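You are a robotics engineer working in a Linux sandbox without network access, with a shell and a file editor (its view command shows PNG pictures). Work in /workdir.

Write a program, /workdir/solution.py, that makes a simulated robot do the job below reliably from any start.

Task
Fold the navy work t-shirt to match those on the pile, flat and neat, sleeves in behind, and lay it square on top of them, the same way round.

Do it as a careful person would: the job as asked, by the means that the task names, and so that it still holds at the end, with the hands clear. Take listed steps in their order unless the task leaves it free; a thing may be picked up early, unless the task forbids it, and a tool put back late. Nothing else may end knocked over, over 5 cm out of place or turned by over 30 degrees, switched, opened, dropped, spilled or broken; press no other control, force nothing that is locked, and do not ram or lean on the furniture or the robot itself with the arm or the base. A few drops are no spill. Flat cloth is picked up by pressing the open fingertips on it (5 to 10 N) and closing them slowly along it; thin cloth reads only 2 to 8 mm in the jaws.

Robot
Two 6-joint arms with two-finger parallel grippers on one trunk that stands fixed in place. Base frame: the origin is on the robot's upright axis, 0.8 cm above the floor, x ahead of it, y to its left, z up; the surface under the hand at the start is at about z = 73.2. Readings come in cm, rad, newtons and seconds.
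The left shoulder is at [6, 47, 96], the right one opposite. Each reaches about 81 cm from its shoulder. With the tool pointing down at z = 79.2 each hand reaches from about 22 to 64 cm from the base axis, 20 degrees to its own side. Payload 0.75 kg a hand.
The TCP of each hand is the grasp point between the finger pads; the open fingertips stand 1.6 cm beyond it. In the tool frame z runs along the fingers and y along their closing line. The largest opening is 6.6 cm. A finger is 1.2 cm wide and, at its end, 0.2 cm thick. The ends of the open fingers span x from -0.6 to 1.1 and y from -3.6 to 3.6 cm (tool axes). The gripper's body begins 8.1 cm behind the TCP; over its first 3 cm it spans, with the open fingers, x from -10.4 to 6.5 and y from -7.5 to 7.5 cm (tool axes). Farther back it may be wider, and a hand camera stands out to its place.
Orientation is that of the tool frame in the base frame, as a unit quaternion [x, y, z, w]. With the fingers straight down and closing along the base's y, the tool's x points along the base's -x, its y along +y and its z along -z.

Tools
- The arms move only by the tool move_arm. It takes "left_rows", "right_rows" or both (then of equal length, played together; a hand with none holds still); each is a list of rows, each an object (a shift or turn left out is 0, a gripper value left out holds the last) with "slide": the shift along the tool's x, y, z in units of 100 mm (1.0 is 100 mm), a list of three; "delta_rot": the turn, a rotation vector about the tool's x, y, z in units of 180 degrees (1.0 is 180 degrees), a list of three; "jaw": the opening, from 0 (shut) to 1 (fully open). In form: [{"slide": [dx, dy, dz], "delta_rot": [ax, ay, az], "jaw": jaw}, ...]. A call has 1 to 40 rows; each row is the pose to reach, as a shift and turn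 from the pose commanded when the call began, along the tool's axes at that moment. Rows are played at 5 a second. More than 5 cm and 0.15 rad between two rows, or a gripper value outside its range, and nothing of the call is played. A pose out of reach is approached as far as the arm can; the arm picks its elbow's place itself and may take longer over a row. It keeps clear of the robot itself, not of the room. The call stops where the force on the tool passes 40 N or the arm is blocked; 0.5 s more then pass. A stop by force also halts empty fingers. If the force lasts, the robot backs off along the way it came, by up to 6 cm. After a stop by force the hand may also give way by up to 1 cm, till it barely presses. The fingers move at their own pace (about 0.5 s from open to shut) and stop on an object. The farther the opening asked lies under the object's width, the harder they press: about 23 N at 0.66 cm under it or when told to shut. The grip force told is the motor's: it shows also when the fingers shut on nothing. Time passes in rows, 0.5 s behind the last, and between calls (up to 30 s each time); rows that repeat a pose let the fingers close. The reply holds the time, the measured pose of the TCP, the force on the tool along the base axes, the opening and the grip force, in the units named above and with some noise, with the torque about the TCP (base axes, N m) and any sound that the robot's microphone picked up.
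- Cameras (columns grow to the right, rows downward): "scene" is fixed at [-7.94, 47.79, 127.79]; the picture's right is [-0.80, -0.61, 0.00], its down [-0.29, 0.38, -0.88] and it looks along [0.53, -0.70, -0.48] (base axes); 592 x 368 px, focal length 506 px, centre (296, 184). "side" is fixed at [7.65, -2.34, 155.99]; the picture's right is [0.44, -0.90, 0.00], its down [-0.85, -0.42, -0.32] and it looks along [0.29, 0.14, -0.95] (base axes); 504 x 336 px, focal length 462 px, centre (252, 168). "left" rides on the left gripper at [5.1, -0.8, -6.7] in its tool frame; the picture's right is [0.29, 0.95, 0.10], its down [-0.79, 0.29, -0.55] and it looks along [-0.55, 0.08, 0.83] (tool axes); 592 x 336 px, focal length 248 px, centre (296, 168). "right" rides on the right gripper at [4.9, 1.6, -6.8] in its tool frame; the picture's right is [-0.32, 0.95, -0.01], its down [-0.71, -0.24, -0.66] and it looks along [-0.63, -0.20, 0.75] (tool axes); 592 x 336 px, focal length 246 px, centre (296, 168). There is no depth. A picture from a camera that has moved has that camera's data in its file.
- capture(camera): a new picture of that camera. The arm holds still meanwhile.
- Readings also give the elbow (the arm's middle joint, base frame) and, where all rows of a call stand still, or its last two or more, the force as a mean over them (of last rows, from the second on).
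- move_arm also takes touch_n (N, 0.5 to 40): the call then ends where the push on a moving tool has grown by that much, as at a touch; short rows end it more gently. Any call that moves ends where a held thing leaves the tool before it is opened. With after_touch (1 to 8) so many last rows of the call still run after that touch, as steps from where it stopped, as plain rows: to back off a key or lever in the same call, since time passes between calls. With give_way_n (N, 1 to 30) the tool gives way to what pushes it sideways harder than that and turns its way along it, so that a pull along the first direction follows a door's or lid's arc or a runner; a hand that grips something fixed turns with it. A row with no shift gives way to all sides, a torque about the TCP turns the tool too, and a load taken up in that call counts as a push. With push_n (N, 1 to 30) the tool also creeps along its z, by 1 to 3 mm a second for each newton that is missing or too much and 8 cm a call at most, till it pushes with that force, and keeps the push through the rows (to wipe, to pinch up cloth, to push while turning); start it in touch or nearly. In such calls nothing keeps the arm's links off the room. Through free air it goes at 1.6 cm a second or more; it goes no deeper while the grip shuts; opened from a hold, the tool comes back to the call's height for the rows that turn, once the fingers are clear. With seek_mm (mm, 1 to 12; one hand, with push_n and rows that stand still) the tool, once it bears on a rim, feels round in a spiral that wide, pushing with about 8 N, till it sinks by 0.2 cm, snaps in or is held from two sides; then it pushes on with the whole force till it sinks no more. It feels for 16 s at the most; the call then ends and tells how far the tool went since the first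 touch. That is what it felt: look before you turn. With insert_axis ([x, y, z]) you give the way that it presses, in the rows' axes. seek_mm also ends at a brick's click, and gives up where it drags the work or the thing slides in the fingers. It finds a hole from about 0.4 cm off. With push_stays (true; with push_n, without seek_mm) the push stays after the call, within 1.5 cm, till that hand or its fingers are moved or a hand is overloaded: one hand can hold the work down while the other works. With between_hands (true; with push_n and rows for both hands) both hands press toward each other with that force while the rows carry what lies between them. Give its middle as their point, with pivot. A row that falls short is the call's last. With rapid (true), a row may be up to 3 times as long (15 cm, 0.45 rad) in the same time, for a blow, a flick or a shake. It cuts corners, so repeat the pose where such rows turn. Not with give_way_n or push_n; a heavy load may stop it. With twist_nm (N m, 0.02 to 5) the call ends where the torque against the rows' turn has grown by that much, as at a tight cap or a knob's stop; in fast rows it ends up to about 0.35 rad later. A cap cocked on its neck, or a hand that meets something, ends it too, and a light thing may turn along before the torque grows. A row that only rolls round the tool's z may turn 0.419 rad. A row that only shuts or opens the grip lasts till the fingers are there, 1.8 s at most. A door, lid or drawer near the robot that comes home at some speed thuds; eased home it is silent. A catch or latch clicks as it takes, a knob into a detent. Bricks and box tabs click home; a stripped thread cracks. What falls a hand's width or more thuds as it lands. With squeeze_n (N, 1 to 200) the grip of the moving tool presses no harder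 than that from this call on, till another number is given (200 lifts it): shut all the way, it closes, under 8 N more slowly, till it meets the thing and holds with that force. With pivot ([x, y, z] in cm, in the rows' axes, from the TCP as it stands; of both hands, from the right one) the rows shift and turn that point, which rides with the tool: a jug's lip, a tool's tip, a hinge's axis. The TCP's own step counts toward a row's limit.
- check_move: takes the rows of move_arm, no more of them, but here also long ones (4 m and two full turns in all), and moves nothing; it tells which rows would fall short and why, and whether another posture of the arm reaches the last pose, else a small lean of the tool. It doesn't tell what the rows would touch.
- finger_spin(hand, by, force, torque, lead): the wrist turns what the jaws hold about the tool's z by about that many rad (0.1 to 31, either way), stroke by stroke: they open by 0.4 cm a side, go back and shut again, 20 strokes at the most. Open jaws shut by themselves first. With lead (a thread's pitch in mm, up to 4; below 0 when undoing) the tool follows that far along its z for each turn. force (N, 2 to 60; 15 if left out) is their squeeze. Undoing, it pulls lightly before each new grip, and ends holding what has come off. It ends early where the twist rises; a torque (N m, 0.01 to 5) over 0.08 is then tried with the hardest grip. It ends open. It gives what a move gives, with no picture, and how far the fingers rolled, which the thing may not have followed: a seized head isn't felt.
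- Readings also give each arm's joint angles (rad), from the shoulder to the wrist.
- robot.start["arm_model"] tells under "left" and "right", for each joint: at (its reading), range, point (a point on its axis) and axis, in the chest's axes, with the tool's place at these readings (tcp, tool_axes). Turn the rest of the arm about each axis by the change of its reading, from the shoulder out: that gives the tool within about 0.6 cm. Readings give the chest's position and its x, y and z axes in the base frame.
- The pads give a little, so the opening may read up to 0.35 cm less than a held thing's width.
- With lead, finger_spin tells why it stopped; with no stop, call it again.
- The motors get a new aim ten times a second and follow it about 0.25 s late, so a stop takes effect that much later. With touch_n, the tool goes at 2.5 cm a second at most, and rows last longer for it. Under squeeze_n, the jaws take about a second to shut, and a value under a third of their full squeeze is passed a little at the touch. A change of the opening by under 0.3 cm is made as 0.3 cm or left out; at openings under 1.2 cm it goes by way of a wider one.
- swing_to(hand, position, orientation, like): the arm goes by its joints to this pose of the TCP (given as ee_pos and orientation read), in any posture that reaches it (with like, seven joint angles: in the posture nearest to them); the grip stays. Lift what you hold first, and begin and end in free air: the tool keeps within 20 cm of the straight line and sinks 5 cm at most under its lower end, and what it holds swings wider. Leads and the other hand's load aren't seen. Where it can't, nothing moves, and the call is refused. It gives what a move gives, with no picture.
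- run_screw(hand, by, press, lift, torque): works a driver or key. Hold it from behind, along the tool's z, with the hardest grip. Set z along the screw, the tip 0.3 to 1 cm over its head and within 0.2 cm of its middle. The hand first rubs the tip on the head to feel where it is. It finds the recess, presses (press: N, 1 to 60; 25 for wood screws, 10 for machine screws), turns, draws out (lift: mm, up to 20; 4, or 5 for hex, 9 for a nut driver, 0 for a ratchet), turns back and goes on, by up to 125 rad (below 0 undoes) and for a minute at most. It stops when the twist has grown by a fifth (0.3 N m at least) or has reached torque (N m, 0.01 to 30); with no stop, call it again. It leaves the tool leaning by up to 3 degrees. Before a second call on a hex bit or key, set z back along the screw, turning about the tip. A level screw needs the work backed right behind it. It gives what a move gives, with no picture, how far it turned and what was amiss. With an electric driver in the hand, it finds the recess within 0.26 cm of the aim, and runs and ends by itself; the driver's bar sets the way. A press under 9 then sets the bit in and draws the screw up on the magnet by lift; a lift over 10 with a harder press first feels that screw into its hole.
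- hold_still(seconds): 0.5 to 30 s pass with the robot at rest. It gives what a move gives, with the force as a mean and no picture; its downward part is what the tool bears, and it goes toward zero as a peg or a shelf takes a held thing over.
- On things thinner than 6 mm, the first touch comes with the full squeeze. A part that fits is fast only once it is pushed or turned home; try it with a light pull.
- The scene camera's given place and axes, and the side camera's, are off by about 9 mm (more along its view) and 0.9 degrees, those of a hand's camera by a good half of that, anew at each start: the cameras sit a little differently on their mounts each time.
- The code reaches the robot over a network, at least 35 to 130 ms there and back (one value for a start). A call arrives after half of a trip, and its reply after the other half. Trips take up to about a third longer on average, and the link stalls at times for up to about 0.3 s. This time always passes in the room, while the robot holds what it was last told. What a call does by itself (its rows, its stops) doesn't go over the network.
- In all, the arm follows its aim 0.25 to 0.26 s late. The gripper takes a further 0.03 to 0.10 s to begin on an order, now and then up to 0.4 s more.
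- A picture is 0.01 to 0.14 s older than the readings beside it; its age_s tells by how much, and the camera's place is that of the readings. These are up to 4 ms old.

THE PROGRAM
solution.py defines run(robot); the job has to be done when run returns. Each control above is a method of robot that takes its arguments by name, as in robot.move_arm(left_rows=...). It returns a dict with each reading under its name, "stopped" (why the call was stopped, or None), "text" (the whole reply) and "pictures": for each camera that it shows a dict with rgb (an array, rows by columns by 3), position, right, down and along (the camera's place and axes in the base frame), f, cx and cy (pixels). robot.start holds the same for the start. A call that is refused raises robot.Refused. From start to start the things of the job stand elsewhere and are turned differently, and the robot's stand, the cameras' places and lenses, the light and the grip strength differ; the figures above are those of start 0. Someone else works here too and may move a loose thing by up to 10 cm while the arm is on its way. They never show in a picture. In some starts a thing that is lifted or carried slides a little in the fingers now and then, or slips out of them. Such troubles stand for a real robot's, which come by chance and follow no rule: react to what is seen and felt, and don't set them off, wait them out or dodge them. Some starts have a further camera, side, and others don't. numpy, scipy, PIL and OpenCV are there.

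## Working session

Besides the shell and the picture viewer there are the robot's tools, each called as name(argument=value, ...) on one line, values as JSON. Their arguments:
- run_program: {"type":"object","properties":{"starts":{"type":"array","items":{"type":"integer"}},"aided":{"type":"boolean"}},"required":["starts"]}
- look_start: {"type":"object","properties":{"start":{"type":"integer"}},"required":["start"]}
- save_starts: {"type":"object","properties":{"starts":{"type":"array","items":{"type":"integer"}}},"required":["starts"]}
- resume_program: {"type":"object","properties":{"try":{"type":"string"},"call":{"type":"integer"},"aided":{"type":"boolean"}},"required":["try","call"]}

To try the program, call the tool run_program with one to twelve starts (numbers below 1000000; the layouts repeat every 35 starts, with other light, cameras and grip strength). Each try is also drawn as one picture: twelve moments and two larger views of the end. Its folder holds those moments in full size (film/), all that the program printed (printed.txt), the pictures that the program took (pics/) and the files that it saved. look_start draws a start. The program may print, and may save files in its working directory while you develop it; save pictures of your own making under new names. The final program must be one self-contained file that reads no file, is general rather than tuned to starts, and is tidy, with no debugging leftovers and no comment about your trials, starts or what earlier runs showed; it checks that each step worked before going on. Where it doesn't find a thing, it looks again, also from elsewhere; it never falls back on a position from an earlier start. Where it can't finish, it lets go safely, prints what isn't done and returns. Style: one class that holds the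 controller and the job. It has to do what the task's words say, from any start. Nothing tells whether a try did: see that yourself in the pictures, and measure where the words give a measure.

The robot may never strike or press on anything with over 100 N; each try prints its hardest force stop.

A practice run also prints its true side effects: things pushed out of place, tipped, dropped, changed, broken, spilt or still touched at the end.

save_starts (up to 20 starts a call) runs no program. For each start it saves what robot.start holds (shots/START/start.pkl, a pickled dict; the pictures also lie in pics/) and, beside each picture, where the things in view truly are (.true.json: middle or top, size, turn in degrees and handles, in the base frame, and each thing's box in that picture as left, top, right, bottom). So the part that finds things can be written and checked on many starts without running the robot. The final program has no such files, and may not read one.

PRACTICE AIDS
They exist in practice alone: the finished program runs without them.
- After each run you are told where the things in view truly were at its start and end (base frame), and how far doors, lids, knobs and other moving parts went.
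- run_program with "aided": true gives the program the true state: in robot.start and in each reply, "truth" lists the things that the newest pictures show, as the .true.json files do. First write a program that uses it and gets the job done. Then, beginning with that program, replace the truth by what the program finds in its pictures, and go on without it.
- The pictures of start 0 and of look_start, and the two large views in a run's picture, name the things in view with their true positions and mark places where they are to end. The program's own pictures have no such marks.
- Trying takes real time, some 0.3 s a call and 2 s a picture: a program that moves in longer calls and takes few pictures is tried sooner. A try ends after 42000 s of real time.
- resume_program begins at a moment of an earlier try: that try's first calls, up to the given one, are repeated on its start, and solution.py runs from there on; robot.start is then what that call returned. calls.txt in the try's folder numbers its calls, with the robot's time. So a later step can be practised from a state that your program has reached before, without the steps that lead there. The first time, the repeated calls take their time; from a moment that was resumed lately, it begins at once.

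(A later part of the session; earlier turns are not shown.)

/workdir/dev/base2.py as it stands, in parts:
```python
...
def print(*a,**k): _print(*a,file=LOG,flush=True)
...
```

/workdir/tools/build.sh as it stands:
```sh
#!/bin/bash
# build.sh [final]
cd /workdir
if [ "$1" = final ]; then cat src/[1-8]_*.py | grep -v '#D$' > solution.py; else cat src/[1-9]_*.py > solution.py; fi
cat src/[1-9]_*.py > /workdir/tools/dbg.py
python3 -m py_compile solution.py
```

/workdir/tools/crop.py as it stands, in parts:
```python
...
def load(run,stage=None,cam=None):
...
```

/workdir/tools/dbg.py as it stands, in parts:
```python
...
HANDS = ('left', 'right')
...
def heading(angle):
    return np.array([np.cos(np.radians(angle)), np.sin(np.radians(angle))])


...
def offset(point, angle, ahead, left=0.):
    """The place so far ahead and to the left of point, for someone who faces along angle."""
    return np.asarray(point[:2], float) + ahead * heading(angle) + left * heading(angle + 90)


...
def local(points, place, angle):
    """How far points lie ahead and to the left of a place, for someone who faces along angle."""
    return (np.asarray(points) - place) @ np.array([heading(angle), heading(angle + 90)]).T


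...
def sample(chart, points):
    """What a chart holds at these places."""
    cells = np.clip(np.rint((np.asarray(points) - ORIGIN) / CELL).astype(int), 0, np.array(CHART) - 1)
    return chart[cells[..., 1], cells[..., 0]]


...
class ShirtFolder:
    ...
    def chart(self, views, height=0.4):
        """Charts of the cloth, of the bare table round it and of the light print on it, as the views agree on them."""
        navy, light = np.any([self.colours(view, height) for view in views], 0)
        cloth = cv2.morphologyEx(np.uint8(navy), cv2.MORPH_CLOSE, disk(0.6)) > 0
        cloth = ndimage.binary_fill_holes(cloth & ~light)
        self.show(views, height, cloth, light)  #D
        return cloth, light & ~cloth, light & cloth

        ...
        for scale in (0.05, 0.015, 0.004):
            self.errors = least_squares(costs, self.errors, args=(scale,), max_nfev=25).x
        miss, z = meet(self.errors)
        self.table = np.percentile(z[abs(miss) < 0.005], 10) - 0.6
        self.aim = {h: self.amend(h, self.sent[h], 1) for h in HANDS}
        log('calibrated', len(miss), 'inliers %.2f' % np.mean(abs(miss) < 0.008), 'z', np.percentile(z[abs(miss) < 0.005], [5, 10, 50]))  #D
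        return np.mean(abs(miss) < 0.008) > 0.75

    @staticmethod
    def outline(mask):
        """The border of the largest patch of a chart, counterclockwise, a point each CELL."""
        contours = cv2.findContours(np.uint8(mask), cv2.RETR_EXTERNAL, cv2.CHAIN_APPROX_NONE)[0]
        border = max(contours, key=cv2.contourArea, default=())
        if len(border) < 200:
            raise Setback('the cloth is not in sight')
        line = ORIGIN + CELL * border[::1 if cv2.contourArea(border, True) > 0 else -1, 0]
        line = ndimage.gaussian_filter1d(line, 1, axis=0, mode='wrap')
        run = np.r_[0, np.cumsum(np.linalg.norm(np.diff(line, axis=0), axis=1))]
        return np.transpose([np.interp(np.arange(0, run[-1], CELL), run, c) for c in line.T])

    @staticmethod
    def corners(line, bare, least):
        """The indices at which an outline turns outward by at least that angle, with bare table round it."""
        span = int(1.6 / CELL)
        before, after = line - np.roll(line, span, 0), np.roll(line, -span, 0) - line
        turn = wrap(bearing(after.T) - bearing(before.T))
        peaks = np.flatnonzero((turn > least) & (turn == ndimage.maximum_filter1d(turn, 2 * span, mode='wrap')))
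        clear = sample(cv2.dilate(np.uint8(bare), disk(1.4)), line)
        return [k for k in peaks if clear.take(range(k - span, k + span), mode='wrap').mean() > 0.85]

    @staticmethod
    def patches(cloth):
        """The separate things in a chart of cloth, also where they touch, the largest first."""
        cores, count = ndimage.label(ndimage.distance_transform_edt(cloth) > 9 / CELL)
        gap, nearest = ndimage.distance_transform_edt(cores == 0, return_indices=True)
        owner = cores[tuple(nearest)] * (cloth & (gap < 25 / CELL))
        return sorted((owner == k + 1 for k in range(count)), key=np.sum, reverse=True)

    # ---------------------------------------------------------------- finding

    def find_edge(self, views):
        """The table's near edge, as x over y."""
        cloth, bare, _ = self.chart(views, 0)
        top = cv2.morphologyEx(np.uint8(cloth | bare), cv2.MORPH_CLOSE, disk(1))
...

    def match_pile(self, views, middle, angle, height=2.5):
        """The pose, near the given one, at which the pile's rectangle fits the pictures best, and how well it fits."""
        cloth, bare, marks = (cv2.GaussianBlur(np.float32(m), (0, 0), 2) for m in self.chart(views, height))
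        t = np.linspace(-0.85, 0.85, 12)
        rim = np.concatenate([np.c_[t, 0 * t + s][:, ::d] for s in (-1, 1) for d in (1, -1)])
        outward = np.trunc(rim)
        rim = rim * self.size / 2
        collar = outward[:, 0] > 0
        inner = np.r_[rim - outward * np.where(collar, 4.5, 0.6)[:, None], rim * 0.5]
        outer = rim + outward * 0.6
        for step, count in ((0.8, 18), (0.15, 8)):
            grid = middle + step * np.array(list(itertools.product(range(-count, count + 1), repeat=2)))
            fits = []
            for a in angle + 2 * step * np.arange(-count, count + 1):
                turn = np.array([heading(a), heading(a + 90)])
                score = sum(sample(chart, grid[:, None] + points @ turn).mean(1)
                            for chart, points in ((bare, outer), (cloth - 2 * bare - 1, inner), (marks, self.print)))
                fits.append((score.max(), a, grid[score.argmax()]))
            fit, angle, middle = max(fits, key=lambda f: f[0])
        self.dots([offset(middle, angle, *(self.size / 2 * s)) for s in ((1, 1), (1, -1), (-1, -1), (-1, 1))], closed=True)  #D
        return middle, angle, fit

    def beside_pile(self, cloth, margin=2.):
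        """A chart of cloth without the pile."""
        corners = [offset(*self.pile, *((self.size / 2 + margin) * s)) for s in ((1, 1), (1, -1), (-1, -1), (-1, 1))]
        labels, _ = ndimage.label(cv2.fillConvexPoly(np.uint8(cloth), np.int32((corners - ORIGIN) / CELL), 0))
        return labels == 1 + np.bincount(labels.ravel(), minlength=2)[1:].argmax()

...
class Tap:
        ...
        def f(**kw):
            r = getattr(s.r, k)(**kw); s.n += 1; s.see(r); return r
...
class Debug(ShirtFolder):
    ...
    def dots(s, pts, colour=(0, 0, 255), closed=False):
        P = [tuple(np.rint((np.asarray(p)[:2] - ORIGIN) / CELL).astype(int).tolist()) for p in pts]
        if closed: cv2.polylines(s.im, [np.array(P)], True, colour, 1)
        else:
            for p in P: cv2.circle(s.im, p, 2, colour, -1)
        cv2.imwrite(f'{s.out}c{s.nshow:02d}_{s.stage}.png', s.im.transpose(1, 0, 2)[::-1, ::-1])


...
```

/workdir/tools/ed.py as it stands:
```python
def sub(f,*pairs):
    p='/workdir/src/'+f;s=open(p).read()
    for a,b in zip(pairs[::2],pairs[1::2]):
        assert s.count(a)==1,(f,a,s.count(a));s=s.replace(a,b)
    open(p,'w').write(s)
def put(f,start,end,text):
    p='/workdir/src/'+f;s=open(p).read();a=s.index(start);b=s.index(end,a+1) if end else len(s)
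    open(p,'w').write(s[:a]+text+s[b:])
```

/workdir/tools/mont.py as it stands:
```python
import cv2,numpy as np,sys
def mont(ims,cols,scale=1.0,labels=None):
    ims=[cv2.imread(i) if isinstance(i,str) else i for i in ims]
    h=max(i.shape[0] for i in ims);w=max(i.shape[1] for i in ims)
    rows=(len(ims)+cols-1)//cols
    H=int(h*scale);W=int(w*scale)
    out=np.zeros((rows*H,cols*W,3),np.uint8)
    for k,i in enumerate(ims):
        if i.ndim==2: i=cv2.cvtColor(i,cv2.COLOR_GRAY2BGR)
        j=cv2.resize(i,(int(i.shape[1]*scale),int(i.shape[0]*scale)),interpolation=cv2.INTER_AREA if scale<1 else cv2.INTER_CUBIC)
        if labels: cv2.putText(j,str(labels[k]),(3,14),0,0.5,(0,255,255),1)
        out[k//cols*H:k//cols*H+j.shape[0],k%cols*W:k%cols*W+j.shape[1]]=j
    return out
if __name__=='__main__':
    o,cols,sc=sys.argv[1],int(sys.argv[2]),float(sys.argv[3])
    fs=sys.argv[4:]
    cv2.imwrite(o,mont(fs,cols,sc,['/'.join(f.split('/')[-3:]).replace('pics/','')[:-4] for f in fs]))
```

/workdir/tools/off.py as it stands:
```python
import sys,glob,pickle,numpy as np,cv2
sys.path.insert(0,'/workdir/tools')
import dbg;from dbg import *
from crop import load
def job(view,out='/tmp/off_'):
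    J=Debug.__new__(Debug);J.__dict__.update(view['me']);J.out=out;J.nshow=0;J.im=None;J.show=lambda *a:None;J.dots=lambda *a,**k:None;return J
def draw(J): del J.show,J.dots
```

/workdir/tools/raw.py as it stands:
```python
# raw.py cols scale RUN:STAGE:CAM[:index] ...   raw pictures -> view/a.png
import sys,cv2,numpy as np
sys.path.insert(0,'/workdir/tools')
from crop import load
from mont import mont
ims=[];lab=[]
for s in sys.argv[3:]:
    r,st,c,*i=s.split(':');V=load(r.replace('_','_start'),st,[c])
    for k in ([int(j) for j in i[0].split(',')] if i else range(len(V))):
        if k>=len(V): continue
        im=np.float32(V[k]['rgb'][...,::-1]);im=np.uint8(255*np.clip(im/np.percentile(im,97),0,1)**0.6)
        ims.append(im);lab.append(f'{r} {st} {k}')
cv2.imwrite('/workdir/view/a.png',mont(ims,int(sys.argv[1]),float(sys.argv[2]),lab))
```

View /workdir/view/a.png

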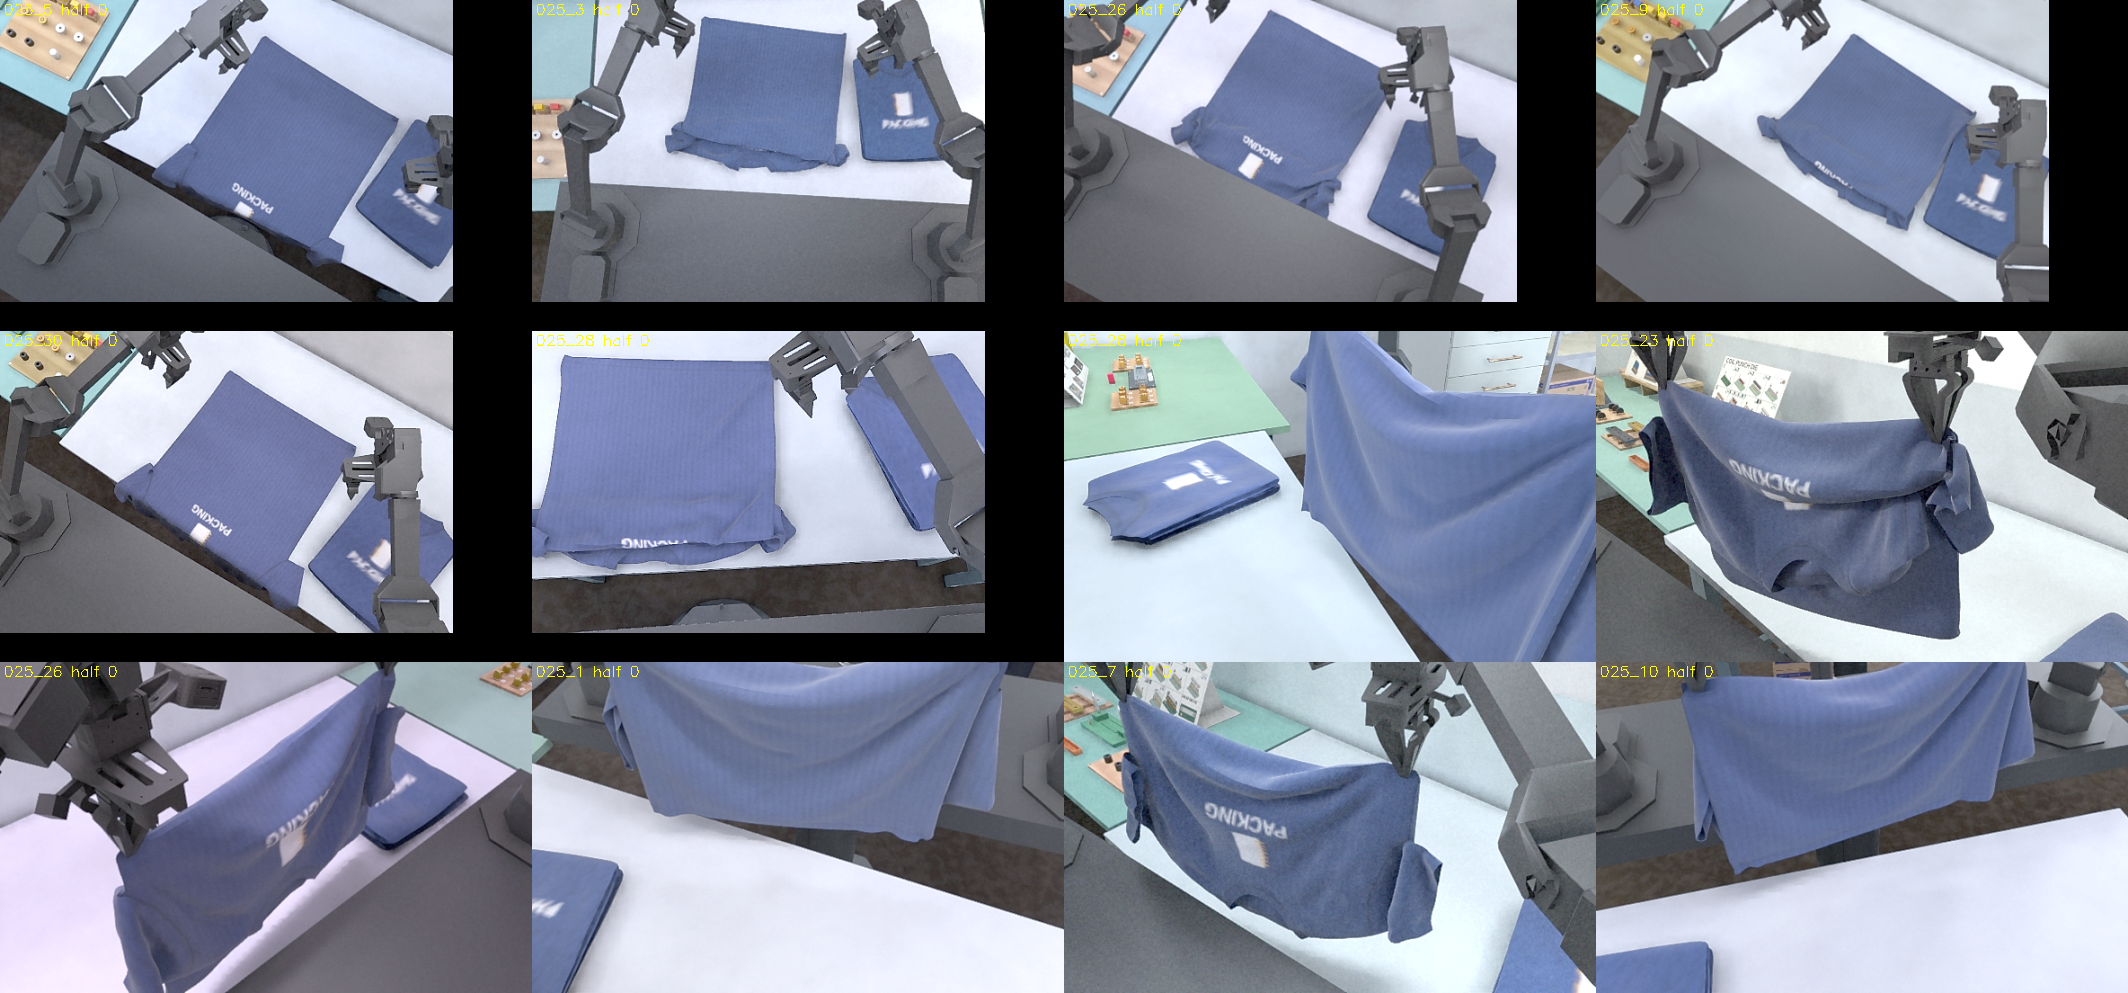

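```bash
cd /workdir && python3 tools/raw.py 3 1.1 025_3:sides:side:2,3 025_3:sides:scene 025_3:check:scene 025_3:return:right:0 025_10:sides:scene 025_10:check:scene 025_1:sides:scene 025_1:check:scene; sed -n '/=== fetch/,/=== return/p' runs/025_start10/log.txt | grep -v ^truth | sed 's/array//g; s/np.float64//g' | cut -c1-190
```

```text
=== fetch t=87.2 real=551 #65
[ 552 t=89.2 #66] | r [ 36. -22. 26.7] e=[-0. -0. -1.3] ln=0 F=[3 4 1] w=6.58
[ 554 t=91.6 #67] | l [34.3 12.2 1.8] e=[ 0. 0.4 -0.2] ln=0 F=[ 2 -1 0] w=0.0
[ 567 t=92.8 #68] | l [34.2 12.1 0.3] e=[0. 0.6 0.1] ln=0 F=[-2 4 13] w=0.0
stroke (([ 52.64, -44.3 ]), (-4.236412048339844)) (([ 48.  , -21.82]), (-54.1791449790349)) [ 44.68 -53.99] [ 35.46 -21.97]
[ 621 t=95.5 #69] | r [ 44.4 -54.1 5.4] e=[-0.2 -0.1 -0.3] ln=0 F=[ 0 -1 1] w=1.39
[ 645 t=96.6 #70] | r [ 44.6 -54.2 3.7] e=[-0.2 -0.2 -0.1] ln=0 F=[-1 0 8] w=1.36
[ 715 t=99.6 #71] | r [ 35.1 -22. 3.6] e=[-0.1 -1. -0.2] ln=0 F=[-2 -4 6] w=1.36
[ 748 t=101.0 #72] | r [ 34.6 -21.7 12.4] e=[-0.6 -0.7 -1.6] ln=0 F=[ 0 -1 -3] w=1.39
[ 788 t=102.7 #73] | r [ 36.3 -22. 35.2] e=[-0.1 0.1 -0.8] ln=10 F=[-4 -4 -3] w=6.61
pile [ 47.35 -20.52] -49.0 fit 1.11
[ 824 t=104.6 #75] | l [33.7 12.6 10. ] e=[-0.6 0.8 -2. ] ln=0 F=[ 0 1 -2] w=0.0
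=== sides t=104.6 real=824 #75
[ 825 t=106.8 #76] | l [46.8 25.8 31.3] e=[-0.1 -0.2 -0.7] ln=10 F=[-7 3 -3] w=6.61 | r [27.2 -6.3 31.2] e=[ 0. -0.1 -0.8] ln=10 F=[-3 -7 -4] w=6.61
fold line [28.88  7.66] [59.74 30.74] [34.2  15.38] [59.75 20.53] axis 11.9 waist from tip [35.36  6.22]
[ 830 t=111.7 #80] | l [55.5 21.1 14.8] e=[-0.3 0.5 -1.2] ln=0 F=[-8 3 -1] w=6.61
[ 835 t=114.3 #81] | l [59.3 20.3 1.2] e=[-0.5 -0.2 -0.9] ln=4 F=[-1 0 1] w=6.61 | r [33.5 15.1 1.8] e=[ 0.2 -0.7 -0.9] ln=35 F=[1 1 1] w=6.61
[ 860 t=115.5 #82] | l [59.8 20.3 0.3] e=[-0.3 -0.3 0.2] ln=4 F=[-9 3 11] w=6.61 | r [33.6 15.6 0.8] e=[ 0.5 -0.6 0. ] ln=35 F=[-2 -7 10] w=6.61
[ 1013 t=121.7 #83] | l [59.1 20.7 0.7] e=[-1. 0. -2.5] ln=4 F=[ 8 -4 -2] w=0.67 | r [33.6 14.9 1. ] e=[ 0.5 -1.3 -2.7] ln=35 F=[ 4 8 -2] w=0.46
PINCH sides 0 {'left': 0.67, 'right': 0.46}
[ 1055 t=122.9 #84] | r [33.2 15.3 1. ] e=[ 0.1 -0.9 -1.3] ln=35 F=[ 0 -4 3] w=6.61
[ 1124 t=124.9 #85] | r [33. 15.5 1.6] e=[-0.3 -0.3 -1. ] ln=35 F=[-1 0 1] w=6.61
[ 1174 t=126.3 #86] | r [33.3 15.8 0.8] e=[-0.1 -0.2 0. ] ln=35 F=[-2 -7 9] w=6.61
[ 1245 t=128.4 #87] | r [33.7 14.9 1. ] e=[ 0.2 -1. -2.8] ln=35 F=[ 4 9 -2] w=0.52
PINCH sides 1 {'right': 0.52}
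[ 1374 t=135.5 #88] | l [ 28.6 -17.8 56.4] e=[ 1.1 -0.4 -2.3] ln=88 F=[-1 8 -6] w=0.61 | r [ 45.3 -36.5 57.7] e=[ 0.3 0.9 -1. ] ln=40 F=[3 4 6] w=0.49
[ 1524 t=143.6 #91] | l [ 28.7 -16.9 5. ] e=[ 1.1 0.5 -0.6] ln=26 F=[ 3 -2 5] w=0.61 | r [ 44.6 -36.6 4.9] e=[-0.4 0.7 -0.8] ln=0 F=[4 4 3] w=0.43
[ 1569 t=145.5 #94] | l [ 27. -16.1 10.2] e=[-0.1 0.7 -3.4] ln=26 F=[ 2 -2 -2] w=2.93 | r [ 44.6 -37.8 11.8] e=[-0.9 0.1 -1.8] ln=0 F=[ 1 -1 -3] w=2.93
=== check t=145.5 real=1569 #94
[ 1576 t=149.7 #95] | l [30. 29.9 29.5] e=[ 0. -0.1 -0.5] ln=0 F=[ 4 -1 2] w=2.93 | r [ 45. -37.9 24.3] e=[-0.5 0. -1.7] ln=0 F=[-1 0 -2] w=2.93
[ 1577 t=151.5 #96] | r [ 37. -20.4 35.1] e=[ 0.1 -0.2 -0.9] ln=10 F=[-4 -5 -3] w=6.61
[ 1579 t=152.9 #98] | r [ 42.4 -30.4 34.6] e=[ 0.4 0.1 -1.4] ln=5 F=[5 2 3] w=6.61
=== return t=152.9 real=1580 #101
```

View /workdir/view/a.png

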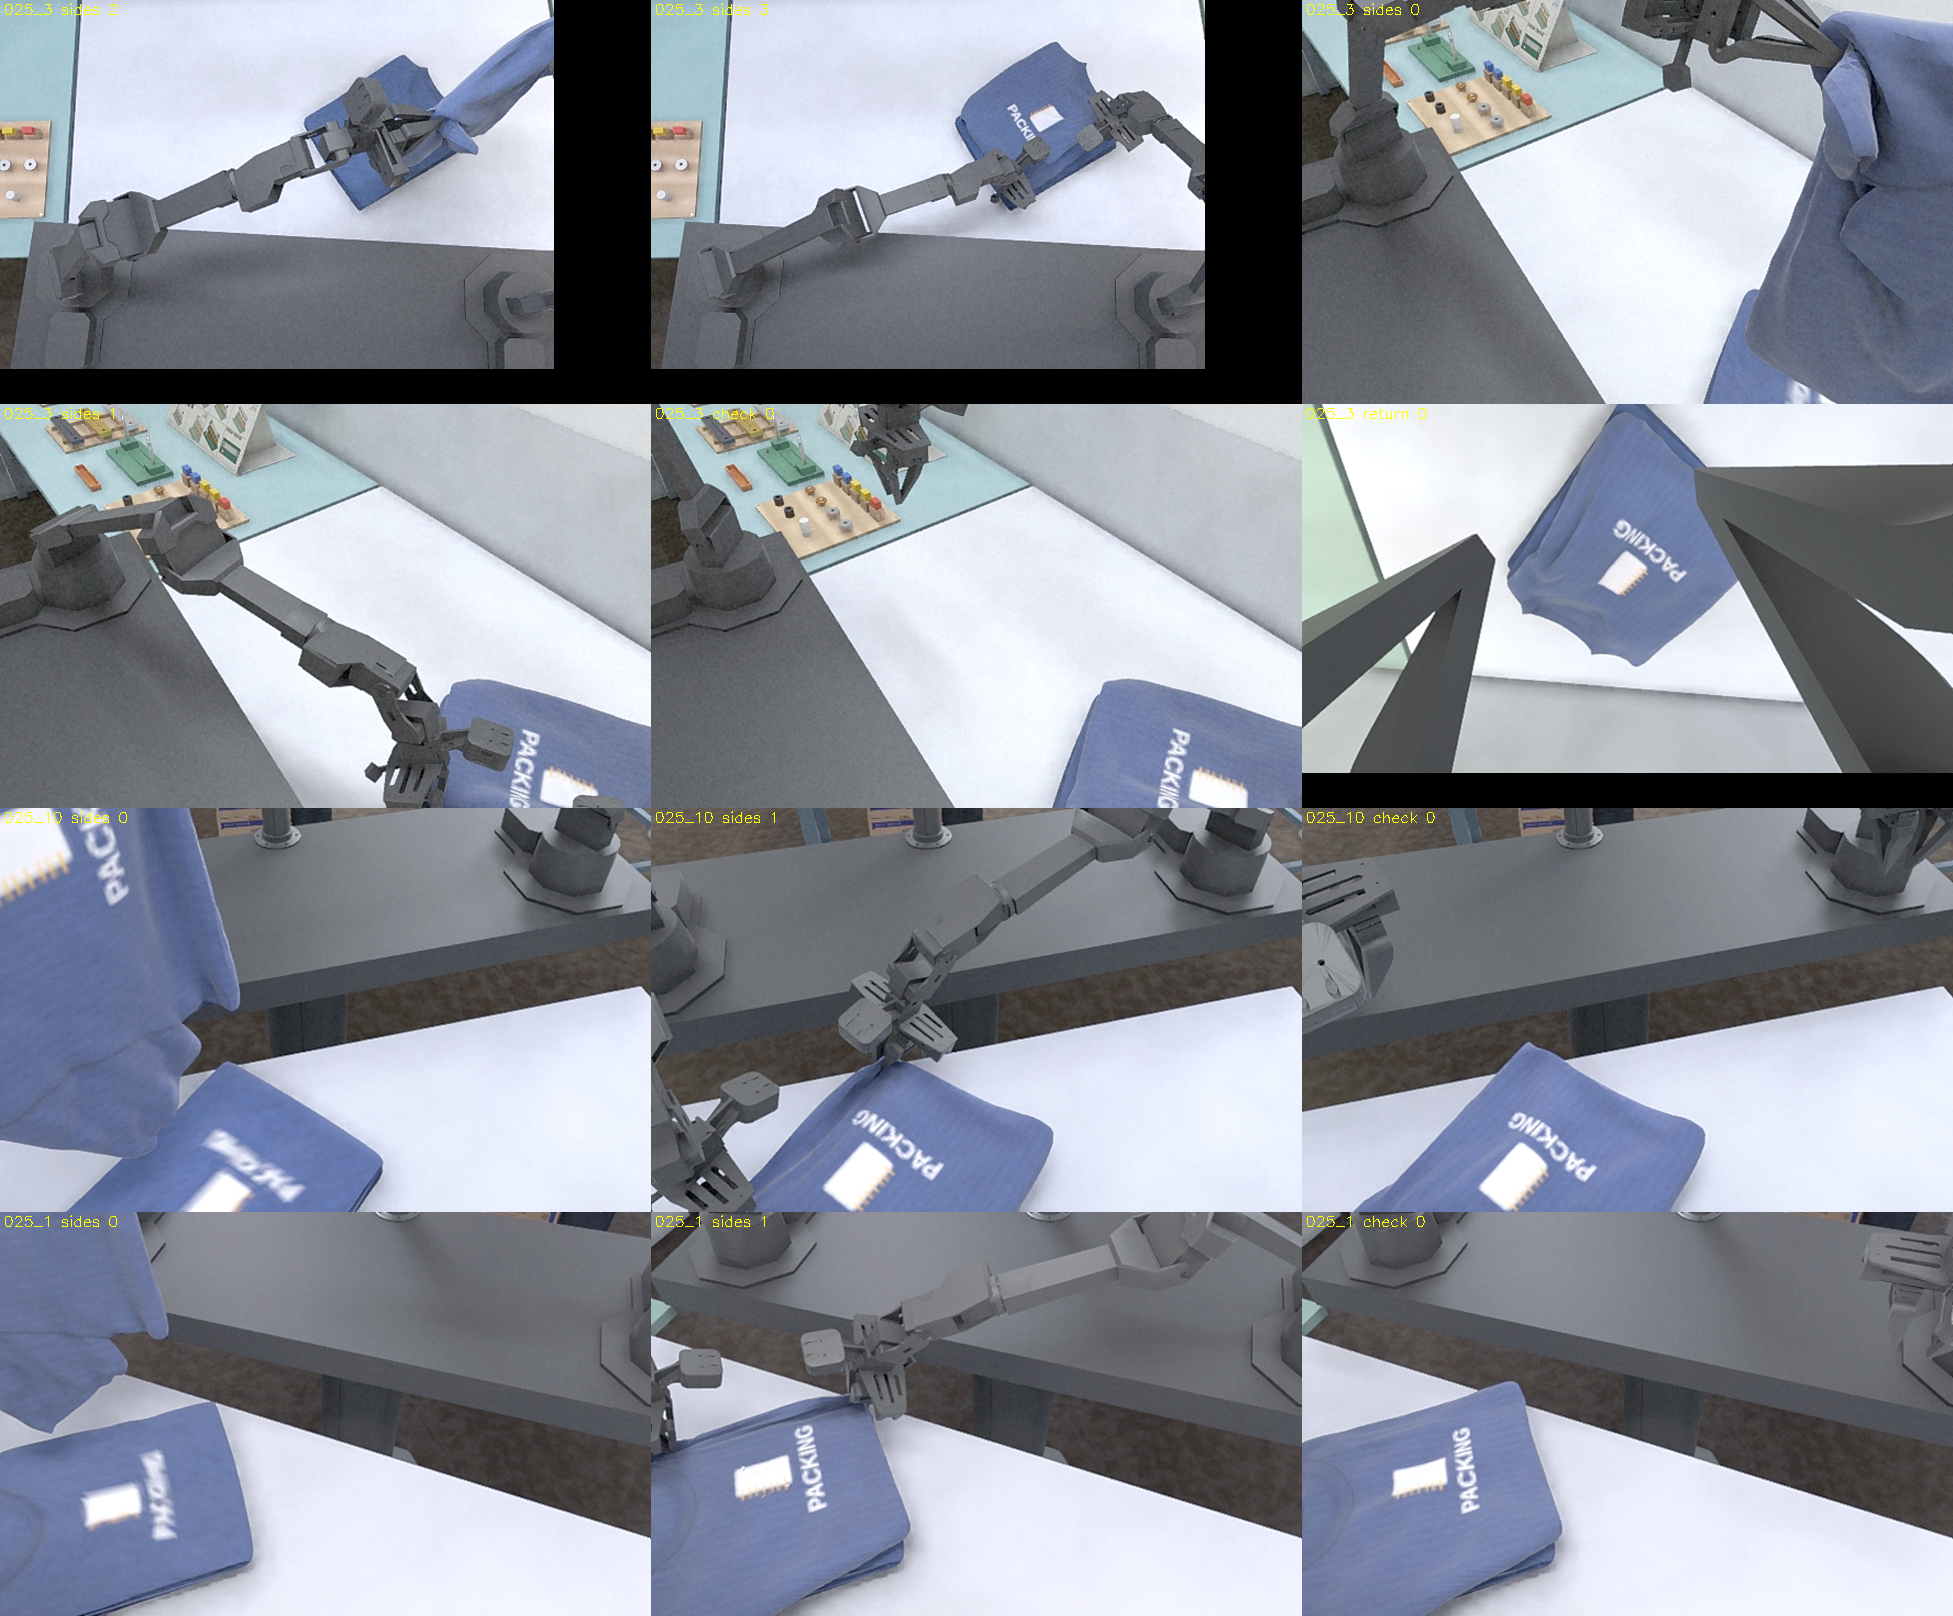

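```bash
cd /workdir && python3 - <<'E'
import sys,json; sys.path.insert(0,'tools')
from ed import *
put('4_find.py',"    def match_pile(","    def beside_pile(",'''    @staticmethod
    def match(terms, middle, angle):
        """The pose, near the given one, at which sets of points cover most of their charts, and that sum of shares."""
        terms = [(cv2.GaussianBlur(np.float32(chart), (0, 0), 2), points) for chart, points in terms]
        for step, count in ((0.8, 18), (0.15, 8)):
            grid = middle + step * np.array(list(itertools.product(range(-count, count + 1), repeat=2)))
            fits = []
            for a in angle + 2 * step * np.arange(-count, count + 1):
                turn = np.array([heading(a), heading(a + 90)])
                score = sum(sample(chart, grid[:, None] + points @ turn).mean(1) for chart, points in terms)
                fits.append((score.max(), a, grid[score.argmax()]))
            fit, angle, middle = max(fits, key=lambda f: f[0])
        return middle, angle, fit

    def match_pile(self, views, middle, angle, height=2.5):
        """The pose, near the given one, at which the pile's rim and print fit the pictures best, and how well."""
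        cloth, bare, marks = self.chart(views, height)
        t = np.linspace(-0.85, 0.85, 12)
        rim = np.concatenate([np.c_[t, 0 * t + s][:, ::d] for s in (-1, 1) for d in (1, -1)])
        outward = np.trunc(rim)
        rim = rim * self.size / 2
        collar = outward[:, 0] > 0
        inner = np.r_[rim - outward * np.where(collar, 4.5, 0.6)[:, None], rim * 0.5]
        middle, angle, fit = self.match([(bare, rim + outward * 0.6), (cloth - 2. * bare - 1, inner), (marks, self.print)], middle, angle)
        self.dots([offset(middle, angle, *(self.size / 2 * s)) for s in ((1, 1), (1, -1), (-1, -1), (-1, 1))], closed=True)  #D
        return middle, angle, fit

''')
E
tools/build.sh; cat > /tmp/t.py <<'E'
import sys;sys.path.insert(0,'/workdir/tools')
from off import *
import dbg
dbg.log=lambda *a:None
np.set_printoptions(precision=1)
for s,d in zip((5,3,26,9,30,28,21,2,1,7,10,23),[31,32.3,33.6]*4):
    if s==2: continue
    S=load(f'025_start{s}','sides',HANDS);J=job(S[0])
    o=f'{s} d={d} size {J.size} '
    for V in (S[:2],S[2:4]):
        cloth,bare,marks=J.chart(V,0.8)
        m,a,fit=J.match([(marks,J.print)],np.array([46,3.]),188.)
        L=J.outline(cloth);line=local(L,m,a);C=line[J.corners(L,bare,30)]
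        tip=C[np.linalg.norm(C-(18,-7),axis=1).argmin()];cor=C[np.linalg.norm(C-(-18,-23),axis=1).argmin()]
        t=V[0]['things']['navy']
        o+=f'| a {a:.1f} fit {fit:.2f} tip {tip} corner {cor} fold {line[abs(line[:,1]+14.5)<1,0].min():.1f} sh {line[abs(line[:,1]+14.5)<0.5,0].max():.1f} hem {local(t["own_corners"][1][:2],m,a)} '
    print(o)
E
python3 /tmp/t.py
```

```text
5 d=31 size [35.9 27.9] | a 185.7 fit 0.46 tip [19.  -6.4] corner [-15.8 -24. ] fold -17.4 sh 15.5 hem [  7.8 -21.8] | a 191.6 fit 0.44 tip [19.3 -5.6] corner [-15.8 -22.9] fold -17.9 sh 15.6 hem [  7.5 -20.9] 
3 d=32.3 size [36.5 26.4] | a 189.5 fit 0.64 tip [18.5 -8.2] corner [-16.2 -22.1] fold -16.9 sh 14.8 hem [ 10.7 -20.8] | a 200.2 fit 0.31 tip [17.9 -7.4] corner [-16.3 -20.7] fold -17.0 sh 15.1 hem [ 10.7 -20.3] 
26 d=33.6 size [36.4 27.8] | a 196.8 fit 0.42 tip [17.1 -9.8] corner [-18.  -20.1] fold -18.0 sh 16.2 hem [ 12.3 -23.7] | a 203.9 fit 0.62 tip [17.4 -6.9] corner [-16.1 -21.5] fold -16.4 sh 17.0 hem [ 14.  -22.5] 
9 d=31 size [35.  27.5] | a 187.3 fit 0.80 tip [18.9 -6.7] corner [-16.7 -20.8] fold -16.8 sh 15.2 hem [  8.1 -21. ] | a 198.5 fit 0.28 tip [22.2 -5.9] corner [-14.6 -16.5] fold -14.8 sh 17.9 hem [ 10.1 -19.3] 
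30 d=32.3 size [36.1 27.6] | a 195.8 fit 0.67 tip [18.2 -9.2] corner [-19.8 -20.5] fold -19.2 sh 14.4 hem [  6.9 -24. ] | a 207.7 fit 0.56 tip [9.9 2.5] corner [-12.8 -21. ] fold -20.6 sh 13.5 hem [  5.5 -23. ] 
28 d=33.6 size [36.1 28.1] | a 177.8 fit 0.33 tip [ 17.7 -15.3] corner [-11.  -24.5] fold -14.2 sh 17.7 hem [ 14.4 -16.3] | a 179.5 fit 0.31 tip [ 18.9 -13.3] corner [ -9.  -24.3] fold -13.4 sh 18.5 hem [ 15.6 -14.5] 
21 d=31 size [36.2 27.8] | a 191.2 fit 0.36 tip [17.4 -8.3] corner [-18.3 -22.4] fold -18.6 sh 13.6 hem [  6.9 -23.7] | a 202.8 fit 0.30 tip [17.1 -9. ] corner [-20.1 -19.3] fold -20.2 sh 13.5 hem [  4.9 -22.9] 
1 d=33.6 size [36.  27.5] | a 188.4 fit 0.69 tip [18.9 -8.4] corner [-14.4 -22.8] fold -15.1 sh 16.2 hem [ 16.  -22.4] | a 206.4 fit 0.42 tip [ 17.2 -11.3] corner [-19.  -16.8] fold -19.1 sh 14.2 hem [ 10.4 -24.1] 
7 d=31 size [35.6 27.6] | a 210.3 fit 0.47 tip [18.4 -1.1] corner [-20.7 -23.9] fold -26.9 sh 13.2 hem [ -2.8 -24.6] | a 186.7 fit 0.61 tip [18.6 -5.2] corner [-16.3 -24.6] fold -17.9 sh 15.7 hem [  8.8 -21.7] 
10 d=32.3 size [35.9 27.5] | a 208.2 fit 0.44 tip [ 15.4 -13. ] corner [-23.2 -15.7] fold -23.3 sh 13.3 hem [  4.4 -24.4] | a 219.2 fit 0.46 tip [ 16.2 -12.6] corner [-22.5 -10.9] fold -18.5 sh 13.9 hem [  4.  -23.2] 
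23 d=33.6 size [35.8 27.7] | a 207.2 fit 0.22 tip [ 16.1 -14.1] corner [-18.5 -20.1] fold -17.9 sh 16.1 hem [  8.4 -26.9] | a 181.7 fit 0.19 tip [21.1 -5.5] corner [ -7.2 -26.2] fold -9.7 sh 21.5 hem [ 19.9 -19.6] 
```

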